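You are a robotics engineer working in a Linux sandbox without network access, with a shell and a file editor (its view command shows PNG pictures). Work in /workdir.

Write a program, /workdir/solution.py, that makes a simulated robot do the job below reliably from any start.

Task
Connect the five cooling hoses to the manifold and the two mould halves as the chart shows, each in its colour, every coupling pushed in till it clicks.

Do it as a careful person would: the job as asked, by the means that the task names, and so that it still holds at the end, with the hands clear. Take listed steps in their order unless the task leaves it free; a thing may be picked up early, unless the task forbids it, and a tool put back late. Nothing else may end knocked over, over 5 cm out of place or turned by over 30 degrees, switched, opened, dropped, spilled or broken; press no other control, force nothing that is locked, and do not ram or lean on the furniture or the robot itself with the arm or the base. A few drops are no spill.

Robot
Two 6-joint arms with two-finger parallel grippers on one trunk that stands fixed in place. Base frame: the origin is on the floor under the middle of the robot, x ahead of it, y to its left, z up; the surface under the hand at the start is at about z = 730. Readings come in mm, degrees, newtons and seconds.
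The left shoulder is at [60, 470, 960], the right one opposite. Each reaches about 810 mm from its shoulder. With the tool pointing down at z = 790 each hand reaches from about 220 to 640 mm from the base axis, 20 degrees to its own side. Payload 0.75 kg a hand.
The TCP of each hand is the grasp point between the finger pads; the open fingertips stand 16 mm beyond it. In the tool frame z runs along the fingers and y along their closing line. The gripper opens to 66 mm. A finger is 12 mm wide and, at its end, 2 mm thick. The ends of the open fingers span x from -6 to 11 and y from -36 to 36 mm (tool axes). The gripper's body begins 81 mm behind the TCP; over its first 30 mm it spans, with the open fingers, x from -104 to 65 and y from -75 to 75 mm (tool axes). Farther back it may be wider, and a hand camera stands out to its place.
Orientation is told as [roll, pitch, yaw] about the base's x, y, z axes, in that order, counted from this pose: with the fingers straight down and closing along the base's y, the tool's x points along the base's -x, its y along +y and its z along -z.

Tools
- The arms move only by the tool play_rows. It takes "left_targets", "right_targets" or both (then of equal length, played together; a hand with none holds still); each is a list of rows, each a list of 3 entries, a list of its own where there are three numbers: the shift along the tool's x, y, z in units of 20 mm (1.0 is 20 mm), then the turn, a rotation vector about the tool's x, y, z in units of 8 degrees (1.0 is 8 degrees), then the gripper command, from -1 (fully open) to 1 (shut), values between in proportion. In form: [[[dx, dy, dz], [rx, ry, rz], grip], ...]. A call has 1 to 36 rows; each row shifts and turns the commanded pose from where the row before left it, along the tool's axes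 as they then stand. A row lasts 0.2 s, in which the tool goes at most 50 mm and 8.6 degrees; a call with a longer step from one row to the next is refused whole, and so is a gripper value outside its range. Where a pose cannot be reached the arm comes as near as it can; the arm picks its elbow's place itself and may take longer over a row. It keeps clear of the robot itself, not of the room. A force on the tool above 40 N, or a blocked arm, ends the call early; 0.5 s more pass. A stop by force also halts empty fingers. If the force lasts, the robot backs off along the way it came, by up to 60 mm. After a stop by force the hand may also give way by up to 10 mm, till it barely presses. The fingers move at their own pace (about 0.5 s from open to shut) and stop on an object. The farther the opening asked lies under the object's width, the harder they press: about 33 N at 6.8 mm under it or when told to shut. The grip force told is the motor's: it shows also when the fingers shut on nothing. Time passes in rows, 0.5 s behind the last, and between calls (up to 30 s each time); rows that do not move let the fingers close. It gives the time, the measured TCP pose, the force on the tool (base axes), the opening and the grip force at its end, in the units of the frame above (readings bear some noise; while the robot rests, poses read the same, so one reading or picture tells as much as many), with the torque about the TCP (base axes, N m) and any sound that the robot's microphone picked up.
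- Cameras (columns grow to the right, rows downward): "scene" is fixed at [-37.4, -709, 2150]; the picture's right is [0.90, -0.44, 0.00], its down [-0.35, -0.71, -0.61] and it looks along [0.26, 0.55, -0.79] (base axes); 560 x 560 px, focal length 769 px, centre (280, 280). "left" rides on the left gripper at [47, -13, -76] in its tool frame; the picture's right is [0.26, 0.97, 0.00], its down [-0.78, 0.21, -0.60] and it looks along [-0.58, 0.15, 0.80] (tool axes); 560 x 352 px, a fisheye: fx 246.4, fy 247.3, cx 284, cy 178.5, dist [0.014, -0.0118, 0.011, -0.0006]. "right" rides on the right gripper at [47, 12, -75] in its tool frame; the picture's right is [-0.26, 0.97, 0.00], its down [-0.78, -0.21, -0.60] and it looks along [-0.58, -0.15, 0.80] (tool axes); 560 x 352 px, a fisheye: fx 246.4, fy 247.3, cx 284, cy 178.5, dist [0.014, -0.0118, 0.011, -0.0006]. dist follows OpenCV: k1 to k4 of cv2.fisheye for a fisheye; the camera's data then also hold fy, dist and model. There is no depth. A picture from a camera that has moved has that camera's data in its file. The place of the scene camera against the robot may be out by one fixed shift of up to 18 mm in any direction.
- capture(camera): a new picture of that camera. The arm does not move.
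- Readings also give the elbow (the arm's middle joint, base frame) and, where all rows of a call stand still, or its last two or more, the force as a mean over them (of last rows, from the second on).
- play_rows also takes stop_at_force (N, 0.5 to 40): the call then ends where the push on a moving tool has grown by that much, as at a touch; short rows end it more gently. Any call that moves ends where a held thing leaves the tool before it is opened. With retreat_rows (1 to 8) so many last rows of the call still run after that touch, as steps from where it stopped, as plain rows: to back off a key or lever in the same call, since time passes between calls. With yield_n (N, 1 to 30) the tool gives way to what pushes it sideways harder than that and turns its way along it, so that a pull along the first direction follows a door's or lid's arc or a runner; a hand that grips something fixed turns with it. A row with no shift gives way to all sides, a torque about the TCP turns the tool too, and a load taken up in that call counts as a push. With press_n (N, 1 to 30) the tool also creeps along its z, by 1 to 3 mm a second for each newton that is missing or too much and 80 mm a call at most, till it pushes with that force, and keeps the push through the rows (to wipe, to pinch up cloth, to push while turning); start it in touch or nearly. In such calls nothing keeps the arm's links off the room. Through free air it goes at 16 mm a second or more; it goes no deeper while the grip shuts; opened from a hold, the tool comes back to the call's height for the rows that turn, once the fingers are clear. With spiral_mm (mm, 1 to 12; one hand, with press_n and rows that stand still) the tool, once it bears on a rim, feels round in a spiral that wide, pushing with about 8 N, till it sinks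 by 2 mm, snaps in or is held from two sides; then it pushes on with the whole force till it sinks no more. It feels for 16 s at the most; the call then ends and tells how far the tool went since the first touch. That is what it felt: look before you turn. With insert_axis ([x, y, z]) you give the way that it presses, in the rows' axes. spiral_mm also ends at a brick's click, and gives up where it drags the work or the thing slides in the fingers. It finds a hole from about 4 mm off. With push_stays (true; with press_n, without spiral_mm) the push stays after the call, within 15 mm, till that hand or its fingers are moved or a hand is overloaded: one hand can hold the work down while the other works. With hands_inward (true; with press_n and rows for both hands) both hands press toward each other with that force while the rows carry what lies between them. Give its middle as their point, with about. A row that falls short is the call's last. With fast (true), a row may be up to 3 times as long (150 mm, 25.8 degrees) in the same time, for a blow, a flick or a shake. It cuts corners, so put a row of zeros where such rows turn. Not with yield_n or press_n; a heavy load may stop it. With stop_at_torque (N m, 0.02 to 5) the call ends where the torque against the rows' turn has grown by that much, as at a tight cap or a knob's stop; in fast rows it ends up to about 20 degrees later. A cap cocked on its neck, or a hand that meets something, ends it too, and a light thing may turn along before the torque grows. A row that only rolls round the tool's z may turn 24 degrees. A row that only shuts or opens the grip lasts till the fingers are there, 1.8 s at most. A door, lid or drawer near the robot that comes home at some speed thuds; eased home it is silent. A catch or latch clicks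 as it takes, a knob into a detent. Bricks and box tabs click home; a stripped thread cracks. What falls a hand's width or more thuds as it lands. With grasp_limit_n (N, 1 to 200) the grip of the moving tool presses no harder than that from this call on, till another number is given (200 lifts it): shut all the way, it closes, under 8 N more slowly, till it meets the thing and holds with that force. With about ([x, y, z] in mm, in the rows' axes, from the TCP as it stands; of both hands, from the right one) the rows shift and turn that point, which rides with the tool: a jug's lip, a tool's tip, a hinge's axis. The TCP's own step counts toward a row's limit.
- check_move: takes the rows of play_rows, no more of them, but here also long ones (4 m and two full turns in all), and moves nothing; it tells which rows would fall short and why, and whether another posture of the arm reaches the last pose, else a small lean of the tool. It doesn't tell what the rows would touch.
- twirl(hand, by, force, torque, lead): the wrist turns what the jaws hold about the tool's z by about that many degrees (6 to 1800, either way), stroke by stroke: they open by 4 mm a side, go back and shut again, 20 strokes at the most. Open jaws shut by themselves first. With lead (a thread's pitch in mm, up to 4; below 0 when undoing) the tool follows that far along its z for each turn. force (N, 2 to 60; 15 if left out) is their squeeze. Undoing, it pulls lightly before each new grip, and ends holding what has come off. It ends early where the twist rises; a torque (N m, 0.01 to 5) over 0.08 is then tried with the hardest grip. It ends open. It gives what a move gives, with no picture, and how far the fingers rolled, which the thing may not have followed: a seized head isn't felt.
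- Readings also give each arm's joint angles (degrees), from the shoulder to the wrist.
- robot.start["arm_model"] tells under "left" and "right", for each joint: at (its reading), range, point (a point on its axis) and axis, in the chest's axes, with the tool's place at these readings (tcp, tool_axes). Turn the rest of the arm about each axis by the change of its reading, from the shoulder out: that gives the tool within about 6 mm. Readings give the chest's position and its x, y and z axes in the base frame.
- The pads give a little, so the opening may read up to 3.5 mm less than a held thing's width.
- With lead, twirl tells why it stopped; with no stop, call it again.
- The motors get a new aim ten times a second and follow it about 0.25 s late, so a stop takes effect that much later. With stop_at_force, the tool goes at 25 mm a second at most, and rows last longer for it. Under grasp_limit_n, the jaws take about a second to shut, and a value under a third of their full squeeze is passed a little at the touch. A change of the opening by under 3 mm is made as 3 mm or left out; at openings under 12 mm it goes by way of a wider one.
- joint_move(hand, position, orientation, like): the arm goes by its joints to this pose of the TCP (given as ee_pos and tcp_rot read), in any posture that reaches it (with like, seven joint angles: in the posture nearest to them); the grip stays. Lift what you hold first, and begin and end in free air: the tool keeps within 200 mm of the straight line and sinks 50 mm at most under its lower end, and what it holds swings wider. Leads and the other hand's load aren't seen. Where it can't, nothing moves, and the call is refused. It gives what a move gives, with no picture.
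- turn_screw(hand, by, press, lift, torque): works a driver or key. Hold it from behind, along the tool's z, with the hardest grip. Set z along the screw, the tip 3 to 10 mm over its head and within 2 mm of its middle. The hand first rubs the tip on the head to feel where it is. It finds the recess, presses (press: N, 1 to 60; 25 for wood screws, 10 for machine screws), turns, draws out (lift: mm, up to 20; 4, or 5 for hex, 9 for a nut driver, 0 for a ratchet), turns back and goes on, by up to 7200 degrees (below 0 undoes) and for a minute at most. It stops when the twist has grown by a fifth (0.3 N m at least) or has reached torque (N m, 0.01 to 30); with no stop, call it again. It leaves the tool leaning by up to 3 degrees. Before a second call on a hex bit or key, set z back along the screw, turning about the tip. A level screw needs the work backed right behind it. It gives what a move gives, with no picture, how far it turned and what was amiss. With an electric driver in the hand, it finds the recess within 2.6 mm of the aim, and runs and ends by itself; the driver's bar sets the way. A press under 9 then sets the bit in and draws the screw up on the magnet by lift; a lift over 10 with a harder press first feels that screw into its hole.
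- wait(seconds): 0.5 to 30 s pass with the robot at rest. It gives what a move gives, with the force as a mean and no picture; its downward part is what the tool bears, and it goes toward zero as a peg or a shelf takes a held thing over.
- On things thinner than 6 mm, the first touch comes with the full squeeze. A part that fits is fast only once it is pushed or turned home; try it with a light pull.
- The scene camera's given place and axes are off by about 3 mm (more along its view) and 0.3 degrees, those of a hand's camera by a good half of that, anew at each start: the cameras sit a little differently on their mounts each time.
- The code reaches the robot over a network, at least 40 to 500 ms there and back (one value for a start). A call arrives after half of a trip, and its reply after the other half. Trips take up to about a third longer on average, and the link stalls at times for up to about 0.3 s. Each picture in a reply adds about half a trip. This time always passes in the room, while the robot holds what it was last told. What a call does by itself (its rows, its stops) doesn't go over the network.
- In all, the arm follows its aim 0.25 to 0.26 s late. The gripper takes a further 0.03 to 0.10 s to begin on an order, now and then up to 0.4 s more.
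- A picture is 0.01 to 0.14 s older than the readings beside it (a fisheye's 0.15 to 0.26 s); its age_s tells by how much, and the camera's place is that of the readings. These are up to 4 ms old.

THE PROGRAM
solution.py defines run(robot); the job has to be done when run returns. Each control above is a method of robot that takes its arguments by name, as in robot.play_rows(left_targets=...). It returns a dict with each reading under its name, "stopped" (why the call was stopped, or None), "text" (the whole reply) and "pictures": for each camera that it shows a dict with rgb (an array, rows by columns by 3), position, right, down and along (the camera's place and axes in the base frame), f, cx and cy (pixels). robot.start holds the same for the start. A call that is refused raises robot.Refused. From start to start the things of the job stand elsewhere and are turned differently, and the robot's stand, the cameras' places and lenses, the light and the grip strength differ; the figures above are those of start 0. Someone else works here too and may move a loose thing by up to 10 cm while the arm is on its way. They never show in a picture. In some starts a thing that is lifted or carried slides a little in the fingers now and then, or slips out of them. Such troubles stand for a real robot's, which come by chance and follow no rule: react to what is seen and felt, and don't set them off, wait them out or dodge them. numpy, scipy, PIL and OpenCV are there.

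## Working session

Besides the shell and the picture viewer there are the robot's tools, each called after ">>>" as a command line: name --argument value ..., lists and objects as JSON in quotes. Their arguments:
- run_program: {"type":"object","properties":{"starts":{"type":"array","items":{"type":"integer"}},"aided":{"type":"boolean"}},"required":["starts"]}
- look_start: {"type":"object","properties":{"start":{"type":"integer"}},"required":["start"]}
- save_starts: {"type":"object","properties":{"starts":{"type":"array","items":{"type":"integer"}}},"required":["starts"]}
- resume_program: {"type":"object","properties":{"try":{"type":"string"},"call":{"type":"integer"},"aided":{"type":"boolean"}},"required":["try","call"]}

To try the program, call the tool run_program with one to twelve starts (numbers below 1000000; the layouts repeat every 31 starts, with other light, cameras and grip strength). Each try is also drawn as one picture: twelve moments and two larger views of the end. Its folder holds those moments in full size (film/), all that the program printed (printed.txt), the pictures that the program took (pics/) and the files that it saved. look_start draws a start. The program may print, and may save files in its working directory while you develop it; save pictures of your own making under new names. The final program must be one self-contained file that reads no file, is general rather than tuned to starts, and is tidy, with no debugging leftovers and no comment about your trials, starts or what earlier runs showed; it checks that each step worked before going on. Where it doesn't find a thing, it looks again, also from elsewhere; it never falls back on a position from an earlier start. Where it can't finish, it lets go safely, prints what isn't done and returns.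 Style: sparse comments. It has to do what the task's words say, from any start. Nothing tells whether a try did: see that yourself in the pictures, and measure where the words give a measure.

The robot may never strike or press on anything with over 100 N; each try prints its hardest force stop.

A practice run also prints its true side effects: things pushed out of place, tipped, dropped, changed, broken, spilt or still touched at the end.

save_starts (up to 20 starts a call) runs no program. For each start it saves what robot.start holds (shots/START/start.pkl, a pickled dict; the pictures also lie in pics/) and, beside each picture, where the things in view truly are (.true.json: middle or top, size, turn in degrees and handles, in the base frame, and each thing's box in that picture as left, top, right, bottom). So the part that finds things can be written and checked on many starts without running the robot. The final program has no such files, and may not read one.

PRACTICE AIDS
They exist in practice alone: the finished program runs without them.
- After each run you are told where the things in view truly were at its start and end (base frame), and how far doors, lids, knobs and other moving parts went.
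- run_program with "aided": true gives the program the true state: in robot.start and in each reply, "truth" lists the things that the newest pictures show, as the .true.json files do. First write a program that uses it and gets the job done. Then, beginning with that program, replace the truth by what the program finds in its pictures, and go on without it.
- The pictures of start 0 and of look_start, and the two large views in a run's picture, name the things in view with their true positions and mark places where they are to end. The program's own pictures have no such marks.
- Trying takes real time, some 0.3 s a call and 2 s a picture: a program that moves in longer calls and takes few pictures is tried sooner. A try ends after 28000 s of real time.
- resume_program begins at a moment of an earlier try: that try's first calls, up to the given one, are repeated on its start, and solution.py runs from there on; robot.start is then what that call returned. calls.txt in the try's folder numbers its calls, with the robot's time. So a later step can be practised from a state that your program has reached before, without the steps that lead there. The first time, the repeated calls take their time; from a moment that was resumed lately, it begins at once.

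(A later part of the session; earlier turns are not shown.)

View /workdir/v/b.png

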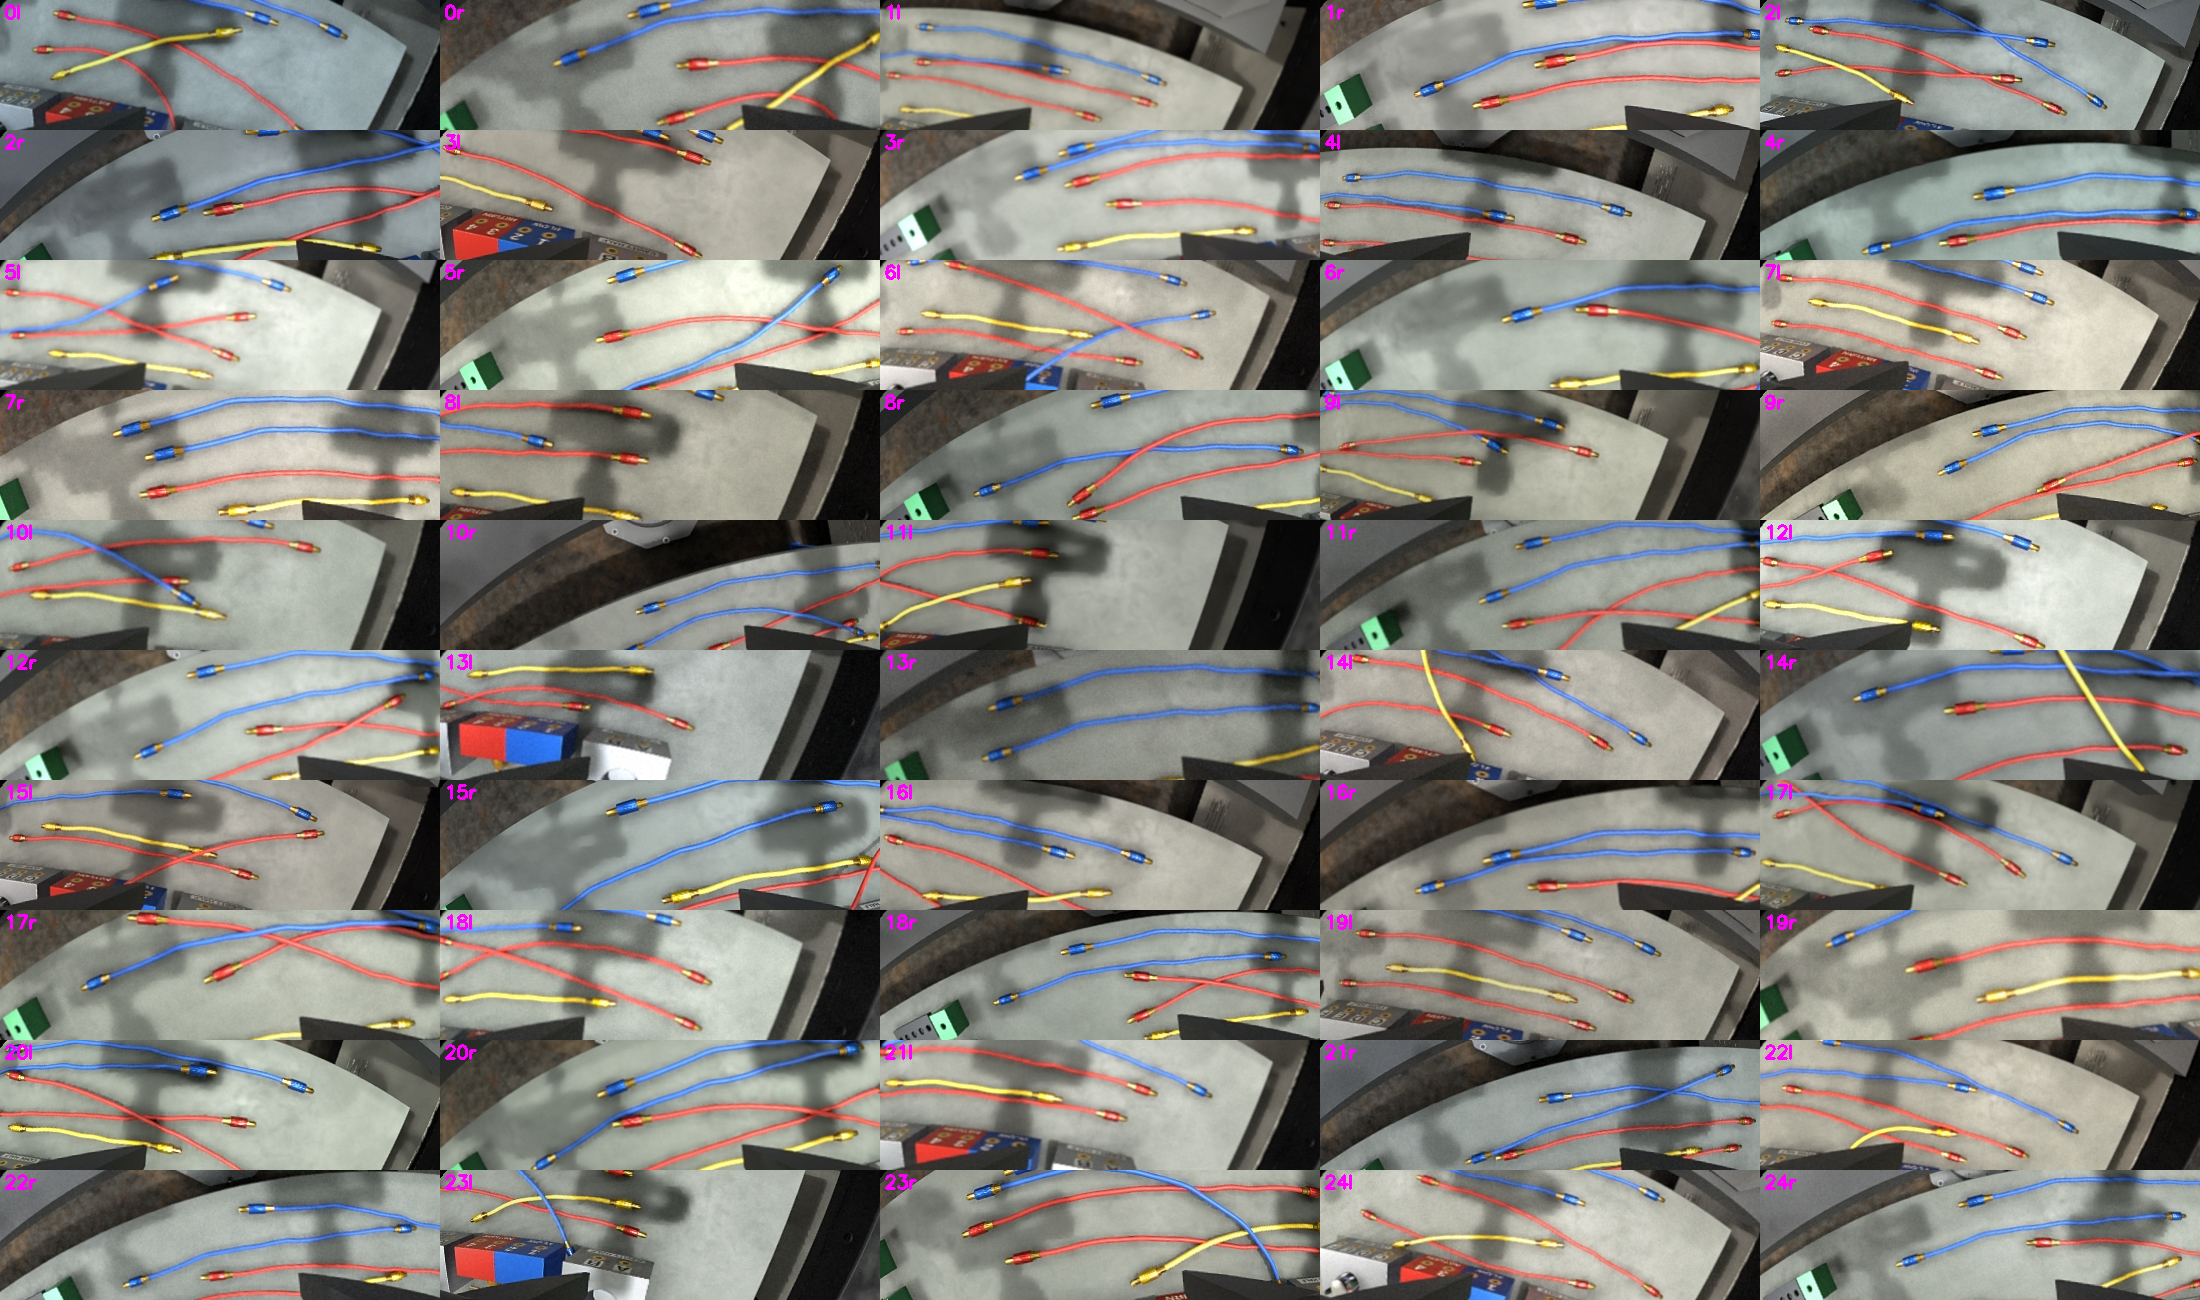

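View /workdir/v/a.png

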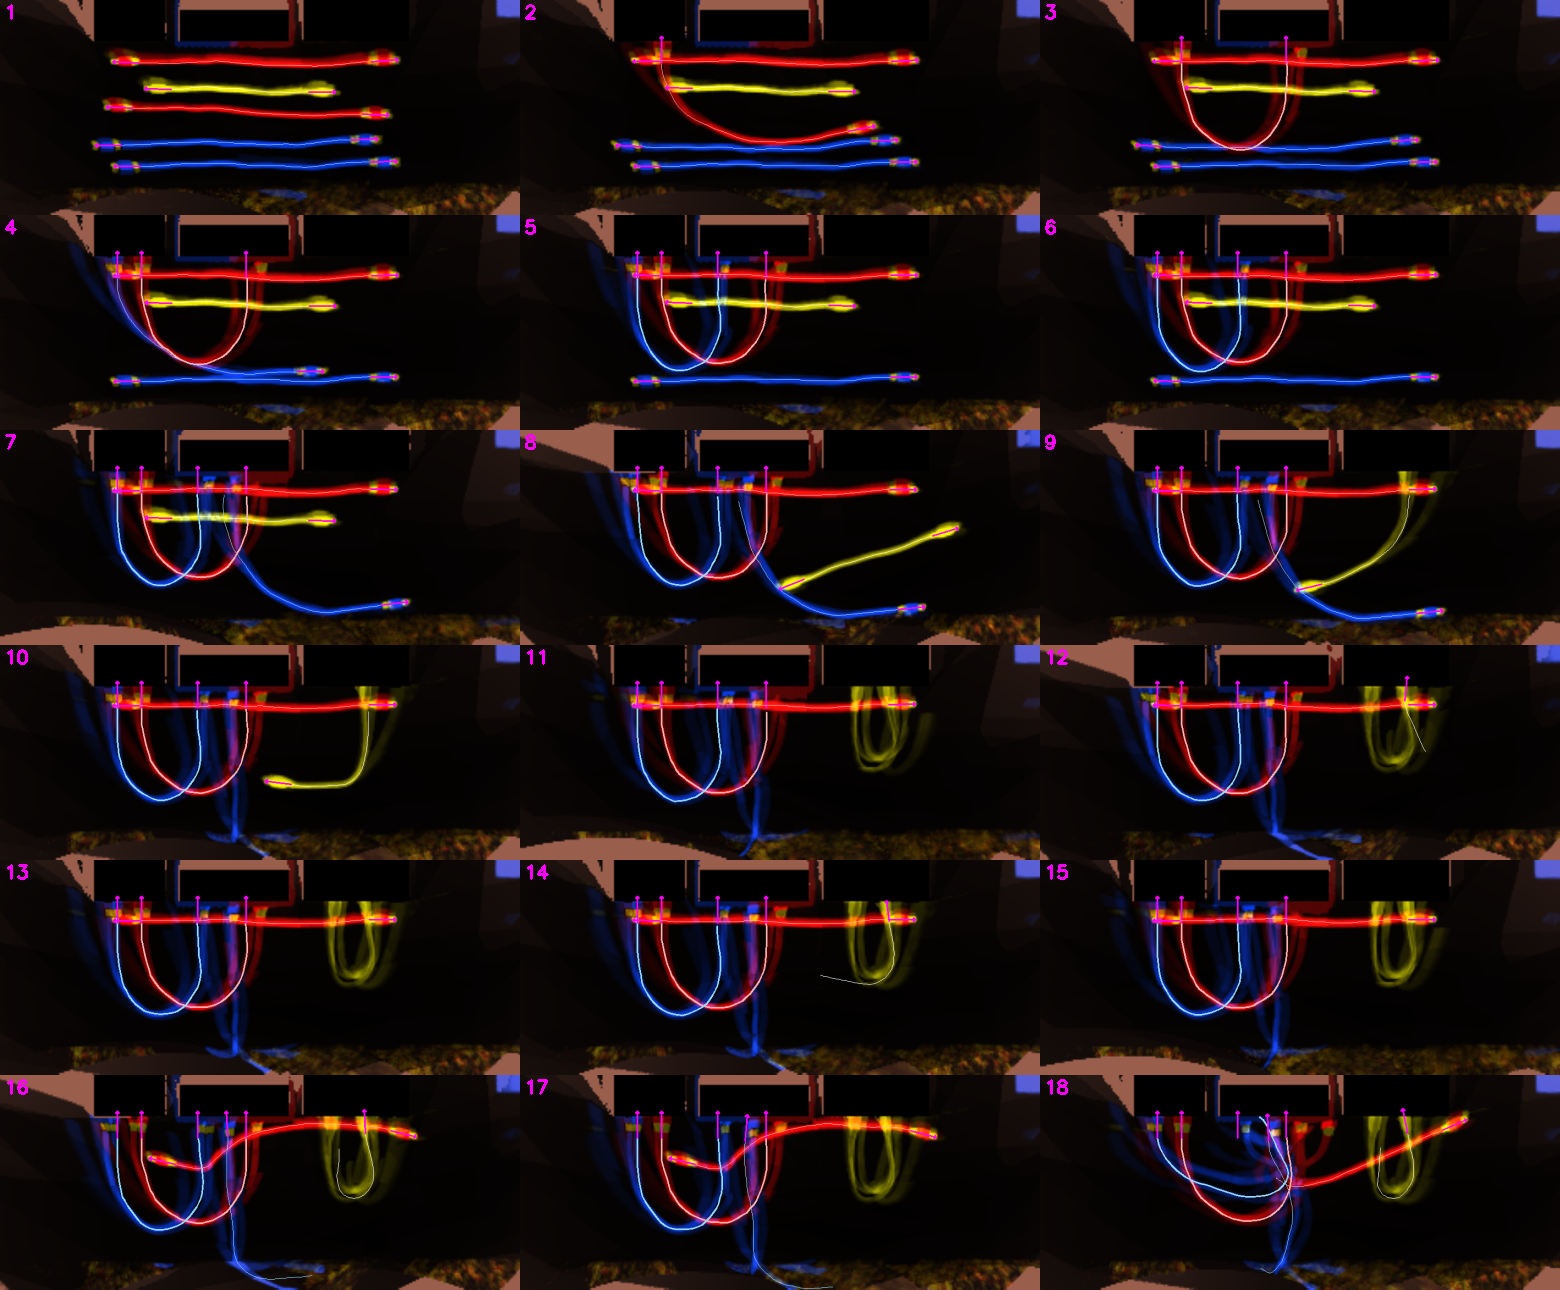

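```bash
cd /workdir && ls && wc -l src/*.py && cat mk.sh && cat src/a_geo.py src/b_view.py
```

```text
__pycache__
dev.py
ed.py
mk.sh
mkres.py
mont.py
old
pics
res.py
runs
sh.sh
shots
solution.py
src
st.py
start0
t1.py
t2.py
t3.py
t4.py
tops.py
v
  190 src/a_geo.py
  119 src/b_view.py
  127 src/c_cal.py
  146 src/d_arm.py
  265 src/e_see.py
  255 src/f_plan.py
  196 src/g_act.py
  128 src/h_job.py
   63 src/y_log.py
   34 src/z_e1.py
   23 src/z_e2.py
    7 src/z_run.py
   15 src/z_t1.py
   25 src/z_t2.py
 1593 total
cd /workdir; cat src/[a-w]_*.py src/y_log.py $1 > solution.py; python3 -m py_compile solution.py
"""Connects the five cooling hoses of the cup mould as its chart shows.

Lengths are in mm. Unless told otherwise, places are in the mould's frame: the origin is on the
table under socket A, x runs into the sockets, y to the left along their row and z up.
"""
from contextlib import suppress
from dataclasses import dataclass, replace
from itertools import combinations, islice, product

import cv2
import numpy as np
from scipy import ndimage as ndi
from scipy.spatial import cKDTree
from scipy.spatial.transform import Rotation

SIDES = ('left', 'right')
AHEAD, LEFT, UP = np.eye(3)
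TOOL_DOWN = np.diag([-1., 1., -1.])
JOINTS = [0, 1, 3, 4, 5, 6]
TABLE_HEIGHT = 730.

CHART = (('blue', 'A', '1'), ('red', 'B', '3'), ('blue', '2', 'C'), ('red', '4', 'F'), ('yellow', 'D', 'E'))
COLOURS = ('red', 'blue', 'yellow')
BRASS = COLOURS.index('yellow')
HOSE_LENGTH = {'red': 420., 'blue': 420., 'yellow': 250.}
HOSE_RADIUS = 4.
SLEEVE_RADIUS = 8.
HALF_COUPLING = 24.
SEATED = 14.

SOCKET_HEIGHT = 46.
RING_RADIUS = 10.
SOCKETS = {name: np.array([0., -along, SOCKET_HEIGHT])
           for name, along in zip('AB1234CDEF', (0, 44, 146, 190, 234, 278, 368, 412, 456, 500))}
SOCKET_PAINT = ['grey'] * 2 + ['blue'] * 2 + ['red'] * 2 + ['grey'] * 4
BLOCKS = (('grey', (1, -87, 0), (106, 43, 86)), ('blue', (1, -212, 0), (60, -113, 86)),
          ('red', (1, -311, 0), (60, -212, 86)), ('grey', (1, -530, 0), (106, -338, 86)),
          ('grey', (35, -500, 86), (100, -368, 122)))
KEEP_OUT = (((-300, -1000, 0), (300, -685, 55)), ((135, -700, 0), (300, 100, 400)))
ROBOT_STAND = (-500, -1000, 0), (175, 1000, 838)
TABLE_TOP = (-255, -660), (0, 165)
LAY_DOWN = (-225, -600), (-60, 110)
TRAVEL_HEIGHT = 175.
CARRY_HEIGHT = 85.

# Poses of the left and the right hand: x, y, z, yaw, pitch, roll.
PARKED = {'left': np.array([-220, 110, 215, 0, 0, 0.]), 'right': np.array([-220, -800, 215, 0, 0, 0.])}
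SURVEY_STOPS = np.array([[(-237, -125, 185, -20, 10, 10), (-238, -470, 185, 32, 27, 0)],
                         [(-96, -20, 185, -5, -25, -15), (-236, -378, 185, 0, 27, 5)],
                         [(-60, -105, 185, -10, 0, -18), (-95, -475, 185, -5, -25, 20)],
                         [(-238, -190, 185, -20, 20, 0), (-104, -570, 185, 20, -26, 0)]], float)

# Sections of a finger: tool z, half width along x, inner and outer face beyond the half opening.
FINGER = np.array([(20, 6, 0, 2), (0, 13, 1, 7), (-20, 19, 2, 15), (-35, 24, 3, 21),
                   (-50, 27, 4, 24), (-62, 22, 4, 24), (-77, 21, 4, 24)], float)
FINGER_TIP = FINGER[0, 0]
HELD_POINT = np.array([0., 0., 14.])


# ---------------------------------------------------------------- geometry

def norm(v):
    return np.linalg.norm(v, axis=-1)


def unit(v):
    return v / (norm(v)[..., None] + 1e-12)


def cross(a, b):
    return np.stack([a[..., 1] * b[..., 2] - a[..., 2] * b[..., 1],
                     a[..., 2] * b[..., 0] - a[..., 0] * b[..., 2],
                     a[..., 0] * b[..., 1] - a[..., 1] * b[..., 0]], -1)


def rot(w):
    return cv2.Rodrigues(np.asarray(w, float))[0]


def rotvec(R):
    return Rotation.from_matrix(R).as_rotvec()


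def heading(yaw, rise=0.):
    yaw, rise = np.broadcast_arrays(np.radians(yaw), np.radians(rise))
    return np.stack([np.cos(yaw) * np.cos(rise), np.sin(yaw) * np.cos(rise), np.sin(rise)], -1)


def yaw_of(v):
    return np.degrees(np.arctan2(v[..., 1], v[..., 0]))


def rise_of(v):
    return np.degrees(np.arcsin(np.clip(unit(v)[..., 2], -1, 1)))


def wrap(degrees):
    return (degrees + 180) % 360 - 180


def ramp(v, low, high):
    return np.clip((v - low) / (high - low), 0, 1)


def box_distance(points, low, high):
    outside = np.maximum(np.subtract(low, points), points - np.asarray(high))
    return norm(np.maximum(outside, 0)) + np.minimum(outside.max(-1), 0)


def block_distance(points):
    return np.min([box_distance(points, low, high) for _, low, high in BLOCKS], 0)


def finger_points(opening, sections=FINGER):
    """Outline points in the tool frame, by finger and section."""
    return np.array([[[(x, side * (opening / 2 + y), z) for x in np.linspace(-half, half, 5) for y in (inner, outer)]
                      for z, half, inner, outer in sections] for side in (-1, 1)])


def tool_frame(pose):
    """The TCP's place and axes for a pose: x, y, z of the held point, then yaw, pitch and roll."""
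    yaw, pitch, roll = np.radians(pose[3:])
    R = rot(UP * yaw) @ rot(AHEAD * roll) @ rot(-LEFT * pitch) @ TOOL_DOWN
    return pose[:3] - R @ HELD_POINT, R


def pose_of(p, R):
    yaw, roll, nod = Rotation.from_matrix(R @ TOOL_DOWN).as_euler('ZXY', degrees=True)
    return np.r_[p + R @ HELD_POINT, yaw, -nod, roll]


def moved(pose, shift):
    return pose + np.r_[shift, 0, 0, 0]


class Chain:
    """Kinematics of one arm in the base frame, from the robot's own description."""

    def __init__(self, model, chest):
        self.at = np.radians(np.array(model['at'])[JOINTS])
        self.limits = np.radians(np.array(model['range'])[JOINTS].T + [[4], [-4]])
        self.points = np.array(model['point'])[JOINTS] + chest
        self.axes = unit(np.array(model['axis'])[JOINTS])
        self.p = np.array(model['tcp']) + chest
        self.R = Rotation.from_matrix(np.array(model['tool_axes']).T).as_matrix()
        self.shoulder, elbow, wrist = self.points[[1, 2, 4]]
        self.links = norm(elbow - self.shoulder), norm(wrist - elbow)
        self.wrist = (wrist - self.p) @ self.R
        self.arm_at = self._arm_angles(wrist - self.shoulder)
        basis = np.array([self.axes[3], self.axes[4], cross(self.axes[3], self.axes[4])]).T
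        self.basis = Rotation.from_matrix(basis).as_matrix()
        self.wrist_at = np.arctan2(-self.axes[5] @ self.basis[:, 2], self.axes[5] @ self.basis[:, 0])

    def frames(self, q):
        R, t, axes, points = np.eye(3), np.zeros(3), [], []
        for a, c, turn in zip(self.axes, self.points, q - self.at):
            axes.append(R @ a)
            points.append(R @ c + t)
            Ri = rot(a * turn)
            t = t + R @ (c - Ri @ c)
            R = R @ Ri
        return R @ self.p + t, R @ self.R, np.array(axes), np.array(points)

    def fk(self, q):
        return self.frames(q)[:2]

    def _arm_angles(self, d):
        upper, fore = self.links
        reach = np.clip(norm(d), 100, upper + fore - 3)
        lift = np.arctan2(d[2], np.hypot(*d[:2])) + np.arccos((upper ** 2 + reach ** 2 - fore ** 2) / (2 * upper * reach))
        bend = np.arccos((reach ** 2 - upper ** 2 - fore ** 2) / (2 * upper * fore))
        return np.array([np.arctan2(d[1], d[0]) * self.axes[0, 2], -lift, bend])

    def spare_reach(self, p, R):
        return sum(self.links) - norm(p + R @ self.wrist - self.shoulder)

    def ik(self, p, R, like=None):
        """Joints for a pose, or as near as the arm reaches, with the wrist nearest to like."""
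        turns = self._arm_angles(p + R @ self.wrist - self.shoulder) - self.arm_at
        upper = rot(self.axes[0] * turns[0]) @ rot(self.axes[1] * (turns[1] + turns[2]))
        M = self.basis.T @ upper.T @ R @ self.R.T @ self.basis @ rot(LEFT * self.wrist_at)
        wrist = np.array([np.arctan2(M[1, 0], -M[2, 0]), np.arccos(np.clip(M[0, 0], -1, 1)), np.arctan2(M[0, 1], M[0, 2])])
        both = self.at[3:] + [wrist, wrist * [1, -1, 1] + [np.pi, 0, np.pi]] - LEFT * self.wrist_at
        near = np.zeros(3) if like is None else like[3:]
        both = near + (both - near + np.pi) % (2 * np.pi) - np.pi
        return np.r_[self.at[:3] + turns, both[np.abs(both - near)[:, 0].argmin()]]

    def within_limits(self, q):
        return bool(np.all((self.limits[0] <= q) & (q <= self.limits[1])))


# ---------------------------------------------------------------- pictures

class View:
    """A hand camera's picture, its colour maps and where it was taken."""

    def __init__(self, data, tool, opening):
        self.f = np.array([data['f'], data.get('fy', data['f'])], float)
        self.c = np.array([data['cx'], data['cy']], float)
        self.k = data['dist']
        axes = Rotation.from_matrix(np.array([data['right'], data['down'], data['along']]).T).as_matrix()
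        self.mount = (data['position'] - tool[0]) @ tool[1], tool[1].T @ axes
        self.p, self.R = self.mount
        height, width = data['rgb'].shape[:2]
        self.grid = np.dstack(np.meshgrid(np.arange(width), np.arange(height)))
        self.free = self._free_of_fingers(opening)
        self._colour_maps(data['rgb'])

    def _bend(self, t):
        t2, k = t * t, self.k
        return 1 + t2 * (k[0] + t2 * (k[1] + t2 * (k[2] + t2 * k[3])))

    def pixels(self, Q):
        r = np.hypot(Q[..., 0], Q[..., 1]) + 1e-9
        t = np.minimum(np.arctan2(r, Q[..., 2]), 1.6)
        return Q[..., :2] * (t * self._bend(t) / r)[..., None] * self.f + self.c

    def project(self, points):
        return self.pixels((points - self.p) @ self.R)

    def rays(self, uv):
        x = (uv - self.c) / self.f
        t = r = norm(x) + 1e-9
        for _ in range(3):
            t = r / self._bend(t)
        return np.concatenate([x * (np.sin(t) / r)[..., None], np.cos(t)[..., None]], -1) @ self.R.T

    def on_level(self, uv, height):
        d = self.rays(uv)
        return self.p + d * ((height - self.p[2]) / np.minimum(d[..., 2:], -1e-3))

    def _free_of_fingers(self, opening):
        hidden = (norm((self.grid - self.c) / self.f) > 1.09).astype(np.uint8)
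        for finger in np.round(self.project(finger_points(opening))).astype(np.int32):
            for a, b in zip(finger, finger[1:]):
                cv2.fillConvexPoly(hidden, cv2.convexHull(np.vstack([a, b])), 1)
        return cv2.dilate(hidden, cv2.getStructuringElement(cv2.MORPH_ELLIPSE, (11, 11))) == 0

    def _colour_maps(self, rgb):
        """How red, blue and yellow each pixel is, with the greys balanced. Brass counts as yellow."""
        image = cv2.GaussianBlur(rgb.astype(np.float32), (0, 0), .6)
        some = image[::3, ::3][self.free[::3, ::3]]
        grey = some[(some.max(1) < 245) & (some.min(1) > 50) & (some.min(1) > .72 * some.max(1))]
        if len(grey) > 200:
            image *= 1 / np.median(grey / grey.mean(1, keepdims=True), 0)
        r, g, b = cv2.split(image)
        self.light = np.maximum(np.maximum(r, g), b)
        scale = self.light + 25
        hue = (g - b) / np.maximum(r - b, 8)
        warm = ramp((r - b) / scale, .1, .42) * ramp(hue, 1.7, 1.3)
        golden = ramp(hue, .25, .5)
        blue = ramp((b - r) / scale, .12, .42) * ramp((b - g) / scale, 0, .1)
        maps = np.dstack([warm * (1 - golden), blue, warm * golden])
        filled = cv2.morphologyEx(maps, cv2.MORPH_CLOSE, cv2.getStructuringElement(cv2.MORPH_ELLIPSE, (9, 9)))
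        self.maps = np.where(rgb.max(2, keepdims=True) > 245, filled, maps)
        self.gold = (np.minimum(r, g) - b) / scale

    def mind_blocks(self):
        """Notes how far off the blocks are at each pixel, and how well each colour can be told there."""
        steps = 1 / (self.rays(self.grid[::2, ::2]) + 1e-9)
        depth, painted = np.full(steps.shape[:2], 2000.), np.zeros(steps.shape)
        for paint, low, high in BLOCKS:
            a, b = (low - self.p) * steps, (high - self.p) * steps
            near, far = np.minimum(a, b).max(-1), np.maximum(a, b).min(-1)
            hit = (0 < near) & (near < np.minimum(far, depth))
            depth[hit], painted[hit] = near[hit], [paint == colour for colour in COLOURS]
        size = self.light.shape[::-1]
        self.depth = cv2.resize(cv2.erode(depth, np.ones((3, 3))).astype(np.float32), size)
        painted = cv2.resize(cv2.dilate(painted, np.ones((7, 7))).astype(np.float32), size)
        self.plain = 1 - painted
        return self

    def rings(self):
        """Brass rings in the picture: middle, long diameter and the paint around them."""
        contours, tree = cv2.findContours((self.gold > .2).astype(np.uint8), cv2.RETR_CCOMP, cv2.CHAIN_APPROX_NONE)
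        ellipses = [fitted_ellipse(c) for c in contours]
        found = []
        for ellipse, (_, _, _, parent) in zip(ellipses, tree[0] if contours else ()):
            if ellipse is None or (parent >= 0 and ellipses[parent] is not None):
                continue
            middle, axes = ellipse
            if parent >= 0:
                axes = axes * 1.9
            turns = heading(np.arange(0, 360, 30))[:, :2] @ axes
            inside, rim = sample(self.light, middle[None])[0], sample(self.light, middle + .75 * turns)
            if inside > .75 * np.percentile(rim, 70) or np.mean(sample(self.gold, middle + .75 * turns) > .12) < .7:
                continue
            red, blue = np.mean(sample(self.maps, middle + 1.45 * turns) > .5, 0)[:2]
            paint = 'grey' if max(red, blue) < .4 else 'red' if red > blue else 'blue'
            found.append((middle, 2 * norm(axes).max(), paint))
        return found


def fitted_ellipse(contour):
    if len(contour) < 20:
        return None
    middle, (short, long), turn = cv2.fitEllipse(contour)
    if short < 3 or short < .35 * long or abs(cv2.contourArea(contour) / (np.pi * short * long / 4) - 1) > .06:
        return None
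    return np.array(middle), heading([turn, turn + 90])[:, :2] * [[short / 2 + .4], [long / 2 + .4]]


def sample(image, uv):
    """Bilinear values of an image at pixels; zero outside it."""
    flat = uv.reshape(-1, 2).astype(np.float32)
    padded = np.pad(flat, ((0, -len(flat) % 256), (0, 0))).reshape(-1, 256, 2)
    values = cv2.remap(image, padded, None, cv2.INTER_LINEAR)
    return values.reshape(-1, *image.shape[2:])[:len(flat)].reshape(uv.shape[:-1] + image.shape[2:])
```

```bash
cd /workdir && cat src/c_cal.py src/d_arm.py
```

```text
# ---------------------------------------------------------------- where the arms truly are

class Calibration:
    """Kalman filter on the socket rings for the mould's place and each arm's errors.

    An arm has lasting joint offsets, offsets that fade as its posture changes, and a camera mount.
    """
    LASTING = np.radians([1, 1, 1, 2.5, 2.5, 4])
    FADING = np.radians([.2, .3, .3, .4, .4, .5])
    MOUNT = np.r_[np.radians([.15] * 3), [1.2] * 3]
    RINGS = np.array(list(SOCKETS.values()))

    def __init__(self, chains):
        self.chains = chains
        self.x = np.zeros(40)
        self.x[2] = TABLE_HEIGHT
        self.P = np.diag(np.r_[60, 60, 4, np.radians(4), np.tile(np.r_[self.LASTING, self.FADING, self.MOUNT], 2)] ** 2)
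        self.found = False
        self.seen_at = {side: chains[side].at for side in SIDES}
        self.sightings = dict.fromkeys(SIDES, 0)

    @staticmethod
    def part(side, which):
        first = 4 + 18 * SIDES.index(side) + 6 * which
        return np.arange(first, first + 6)

    def kept(self, side, q):
        return np.exp(-np.abs(q - self.seen_at[side]).max() / np.radians(20))

    def offsets(self, side, q, x=None):
        x = self.x if x is None else x
        return x[self.part(side, 0)] + x[self.part(side, 1)] * self.kept(side, q)

    def to_base(self, p, R):
        turn = rot(UP * self.x[3])
        return p @ turn.T + self.x[:3], turn @ R

    def tool(self, side, q, x=None):
        x = self.x if x is None else x
        p, R = self.chains[side].fk(q + self.offsets(side, q, x))
        turn = rot(UP * x[3])
        return (p - x[:3]) @ turn, turn.T @ R

    def place(self, view, side, q, x=None):
        x = self.x if x is None else x
        p, R = view.tool = self.tool(side, q, x)
        mount = x[self.part(side, 2)]
        view.p, view.R = p + R @ (view.mount[0] + mount[3:]), R @ rot(mount[:3]) @ view.mount[1]
        return view

    def observe(self, view, side, q, taken):
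        """Learns from the rings of the empty sockets in a picture and places it. Gives the sockets seen."""
        fading, keep = self.part(side, 1), .9 * self.kept(side, q)
        self.x[fading] *= keep
        self.P[fading] *= keep
        self.P[:, fading] *= keep
        self.P[fading, fading] += (1 - keep ** 2) * self.FADING ** 2
        self.seen_at[side] = q
        rings, pairs = view.rings(), {}
        if self.found or self._first_guess(self.place(view, side, q), rings):
            x = self.x
            for _ in range(4):
                pixels, H = self._linearise(view, side, q, x)
                pixels = pixels + H @ (self.x - x)
                pairs = self._match(view, rings, pixels, H, taken)
                if not pairs:
                    break
                H = H[list(pairs)].reshape(-1, len(x))
                gain = self.P @ H.T @ np.linalg.inv(H @ self.P @ H.T + np.eye(len(H)) * .7 ** 2)
                x = self.x + gain @ np.ravel([rings[i][0] - pixels[j] for j, i in pairs.items()])
            if pairs:
                self.x, self.P = x, self.P - gain @ H @ self.P
                self.P = (self.P + self.P.T) / 2
                self.found = True
                self.sightings[side] += len(pairs) > 1
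        self.place(view, side, q)
        return [list(SOCKETS)[j] for j in pairs]

    def _first_guess(self, view, rings):
        """Places the mould roughly by two rings on the same half of the manifold."""
        for a, b in combinations(rings, 2):
            if a[2] == b[2] != 'grey':
                p, q = view.on_level(np.array([a[0], b[0]]), SOCKET_HEIGHT)
                if abs(abs(p[1] - q[1]) - 44) < 14 and abs(p[0] - q[0]) < 20:
                    self.x[:2] += ((p + q) / 2 - self.RINGS[SOCKET_PAINT.index(a[2])] + 22 * LEFT)[:2]
                    return True
        return False

    def _linearise(self, view, side, q, x):
        H = np.zeros((len(self.RINGS), 2, len(x)))
        pixels = self.place(view, side, q, x).project(self.RINGS)
        for i in np.r_[0:4, self.part(side, 0), self.part(side, 2)]:
            H[..., i] = (self.place(view, side, q, x + 1e-4 * np.eye(len(x))[i]).project(self.RINGS) - pixels) / 1e-4
        H[..., self.part(side, 1)] = H[..., self.part(side, 0)]
        self.place(view, side, q, x)
        return pixels, H

    def _match(self, view, rings, pixels, H, taken):
        """The jointly most likely pairing of sockets with rings, if it is clearly the best."""
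        size = 2 * RING_RADIUS * view.f[0] / norm(self.RINGS - view.p)
        allowed = [(j, i) for j, socket in enumerate(SOCKETS) for i, ring in enumerate(rings)
                   if socket not in taken and ring[2] == SOCKET_PAINT[j] and .75 < ring[1] / size[j] < 1.45]
        H = H.reshape(-1, len(self.x))
        options = {}
        for seed in allowed:
            mean, cov = pixels.ravel().copy(), H @ self.P @ H.T + np.eye(len(H)) * .8 ** 2
            pairs, gain, left = {}, 0., [seed]
            while left:
                misses = [rings[i][0] - mean[2 * j:2 * j + 2] for j, i in left]
                spreads = [cov[2 * j:2 * j + 2, 2 * j:2 * j + 2] for j, _ in left]
                costs = [miss @ np.linalg.solve(S, miss) for miss, S in zip(misses, spreads)]
                n = int(np.argmin(costs))
                if costs[n] > 20:
                    break
                j, pairs[left[n][0]] = left[n]
                gain += 11 - costs[n] / 2 - np.log(np.linalg.det(spreads[n])) / 2
                K = cov[:, 2 * j:2 * j + 2] @ np.linalg.inv(spreads[n])
                mean, cov = mean + K @ misses[n], cov - K @ cov[2 * j:2 * j + 2]
                left = [(j, i) for j, i in allowed if j not in pairs and i not in pairs.values()]
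            options[frozenset(pairs.items())] = gain
        ranked = sorted(options, key=options.get, reverse=True)
        if not ranked or options[ranked[0]] < 5:
            return {}
        rivals = [options[other] for other in ranked[1:] if not other & ranked[0]]
        return {} if rivals and rivals[0] > options[ranked[0]] - 4 else dict(ranked[0])


# ---------------------------------------------------------------- moving the arms

class Setback(Exception):
    """A step did not work and has to be planned anew."""


class Arm:
    """One arm. Its aim leads the joints by their friction, their sag and any wanted push."""
    FRICTION = np.radians([.22, .52, .28, .06, .04, .08])
    STIFFNESS = np.array([100, 250, 230, 40, 130, 35.])

    def __init__(self, side, calibration, reply):
        self.side, self.calibration, self.chain = side, calibration, calibration.chains[side]
        self.grip, self.laden, self.camera = -1., False, None
        self.read(reply)
        self.reset_aim()

    def read(self, reply):
        axes = Rotation.from_euler('xyz', reply[self.side + '_tcp_rot'], degrees=True).as_matrix() @ TOOL_DOWN
        self.told = np.array(reply[self.side + '_ee_pos'], float), axes
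        coarse = np.radians(np.array(reply[self.side + '_joint angles'])[JOINTS])
        fine = self.chain.ik(*self.told, coarse)
        self.q = fine if np.abs(fine - coarse).max() < .005 else coarse
        self.opening = reply[self.side + '_gripper_width']
        self.force = np.array(reply[self.side + '_contact_force'])

    def reset_aim(self):
        self.aim, self.goal = self.q, self.q
        self.sag, self.lean = np.zeros(6), np.zeros(6)

    def pose(self):
        return pose_of(*self.calibration.tool(self.side, self.q))

    def joints(self, pose, like=None):
        """The joint readings at which the tool truly has this pose."""
        p, R = self.calibration.to_base(*tool_frame(pose))
        q = self.chain.ik(p, R, like)
        return q - self.calibration.offsets(self.side, q)

    def spare_reach(self, pose):
        return self.chain.spare_reach(*self.calibration.to_base(*tool_frame(pose)))

    def path(self, poses, start=None, q=None, pace=18):
        """Joints along straight lines through the poses."""
        q = self.q if q is None else q
        if start is None:
            start = self.pose()
            start[3] = poses[0][3] + wrap(start[3] - poses[0][3])
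        path = []
        for a, b in zip([start, *poses], poses):
            for t in np.linspace(0, 1, int(max(norm(b[:3] - a[:3]) / pace, np.abs(b - a)[3:].max() / 5)) + 2)[1:]:
                q = self.joints(a + t * (b - a), q)
                path.append(q)
        return path

    def give(self, force):
        """How far the joints yield to a force with which the held point pushes."""
        p, R, axes, points = self.chain.frames(self.q)
        return cross(axes, p + R @ HELD_POINT - points) @ force / 1000 / self.STIFFNESS

    def rows(self, path, force):
        rows, last, give = [], self.q, self.give(force)
        for q in path:
            self.goal = np.clip(q, *self.chain.limits)
            going = np.abs(self.goal - last) > np.radians(.04)
            self.lean = np.where(going, np.sign(self.goal - last), self.lean)
            last = np.where(going, self.goal, last)
            rows += self._rows_to(self.goal + self.sag + self.lean * self.FRICTION + give)
        return rows

    def _rows_to(self, aim):
        (a, A), (b, B) = self.chain.fk(self.aim), self.chain.fk(aim)
        turn = np.degrees(rotvec(A.T @ B))
        if norm(b - a) > 42 or norm(turn) > 8 or np.abs(aim - self.aim).max() > np.radians(12):
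            return self._rows_to((self.aim + aim) / 2) + self._rows_to(aim)
        self.aim = aim
        return [[((b - a) @ A / 20).tolist(), (turn / 8).tolist(), self.grip]]

    def still(self, count):
        return [[[0, 0, 0], [0, 0, 0], self.grip]] * count

    def learn_sag(self):
        self.sag = np.clip(self.aim - self.q - self.lean * self.FRICTION, -.15, .15)


class Rig:
    """The robot with both arms and their cameras."""

    def __init__(self, robot):
        self.robot = robot
        chest = np.array(robot.start['chest position'])
        self.calibration = Calibration({side: Chain(robot.start['arm_model'][side], chest) for side in SIDES})
        self.arms = [Arm(side, self.calibration, robot.start) for side in SIDES]
        self.clicked = False
        self.plugged = set()

    def other(self, arm):
        return self.arms[arm is self.arms[0]]

    def _send(self, rows):
        length = max(map(len, rows.values()))
        rows = {arm.side + '_targets': own + arm.still(length - len(own)) for arm, own in rows.items()}
        for first in range(0, length, 36):
            try:
                reply = self.robot.play_rows(**{name: own[first:first + 36] for name, own in rows.items()})
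                stopped = reply['stopped']
            except self.robot.Refused as refusal:
                reply, stopped = self.robot.wait(seconds=.5), str(refusal)
            self.clicked |= any(sound in str(reply.get('heard')) for sound in ('snap', 'click'))
            for arm in self.arms:
                arm.read(reply)
                if stopped and arm.side + '_targets' in rows:
                    arm.reset_aim()
            if stopped:
                raise Setback(stopped)

    def play(self, paths, force=np.zeros(3), free=True, rest=1):
        """Plays paths of joints for one arm or both; free says that nothing is being touched."""
        self._send({arm: arm.rows(path, force) + arm.still(rest) for arm, path in paths.items()})
        for arm in paths if free else ():
            arm.learn_sag()

    def move(self, arm, *poses, pace=18, **how):
        self.play({arm: arm.path(poses, pace=pace)}, **how)

    def swing(self, poses):
        """Takes hands to poses by the joints' shortest way, high over the table."""
        self.play({arm: list(np.linspace(arm.q, arm.joints(pose), 3)[1:]) for arm, pose in poses.items()}, rest=2)

    def settle(self, arm, pose, within=1., tries=3):
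        for _ in range(tries):
            if norm(arm.pose()[:3] - pose[:3]) < within:
                return
            self.move(arm, pose)

    def jaws(self, arm, opening):
        arm.grip = float(np.clip(1 - opening / 33, -1, 1))
        self._send({arm: arm.still(1)})

    def look(self, arm, *taken):
        view = View(self.robot.capture(camera=arm.side)['pictures'][arm.side], arm.told, arm.opening)
        arm.camera = view.mount[0]
        view.sockets = self.calibration.observe(view, arm.side, arm.q, self.plugged | set(taken))
        return view.mind_blocks()
```

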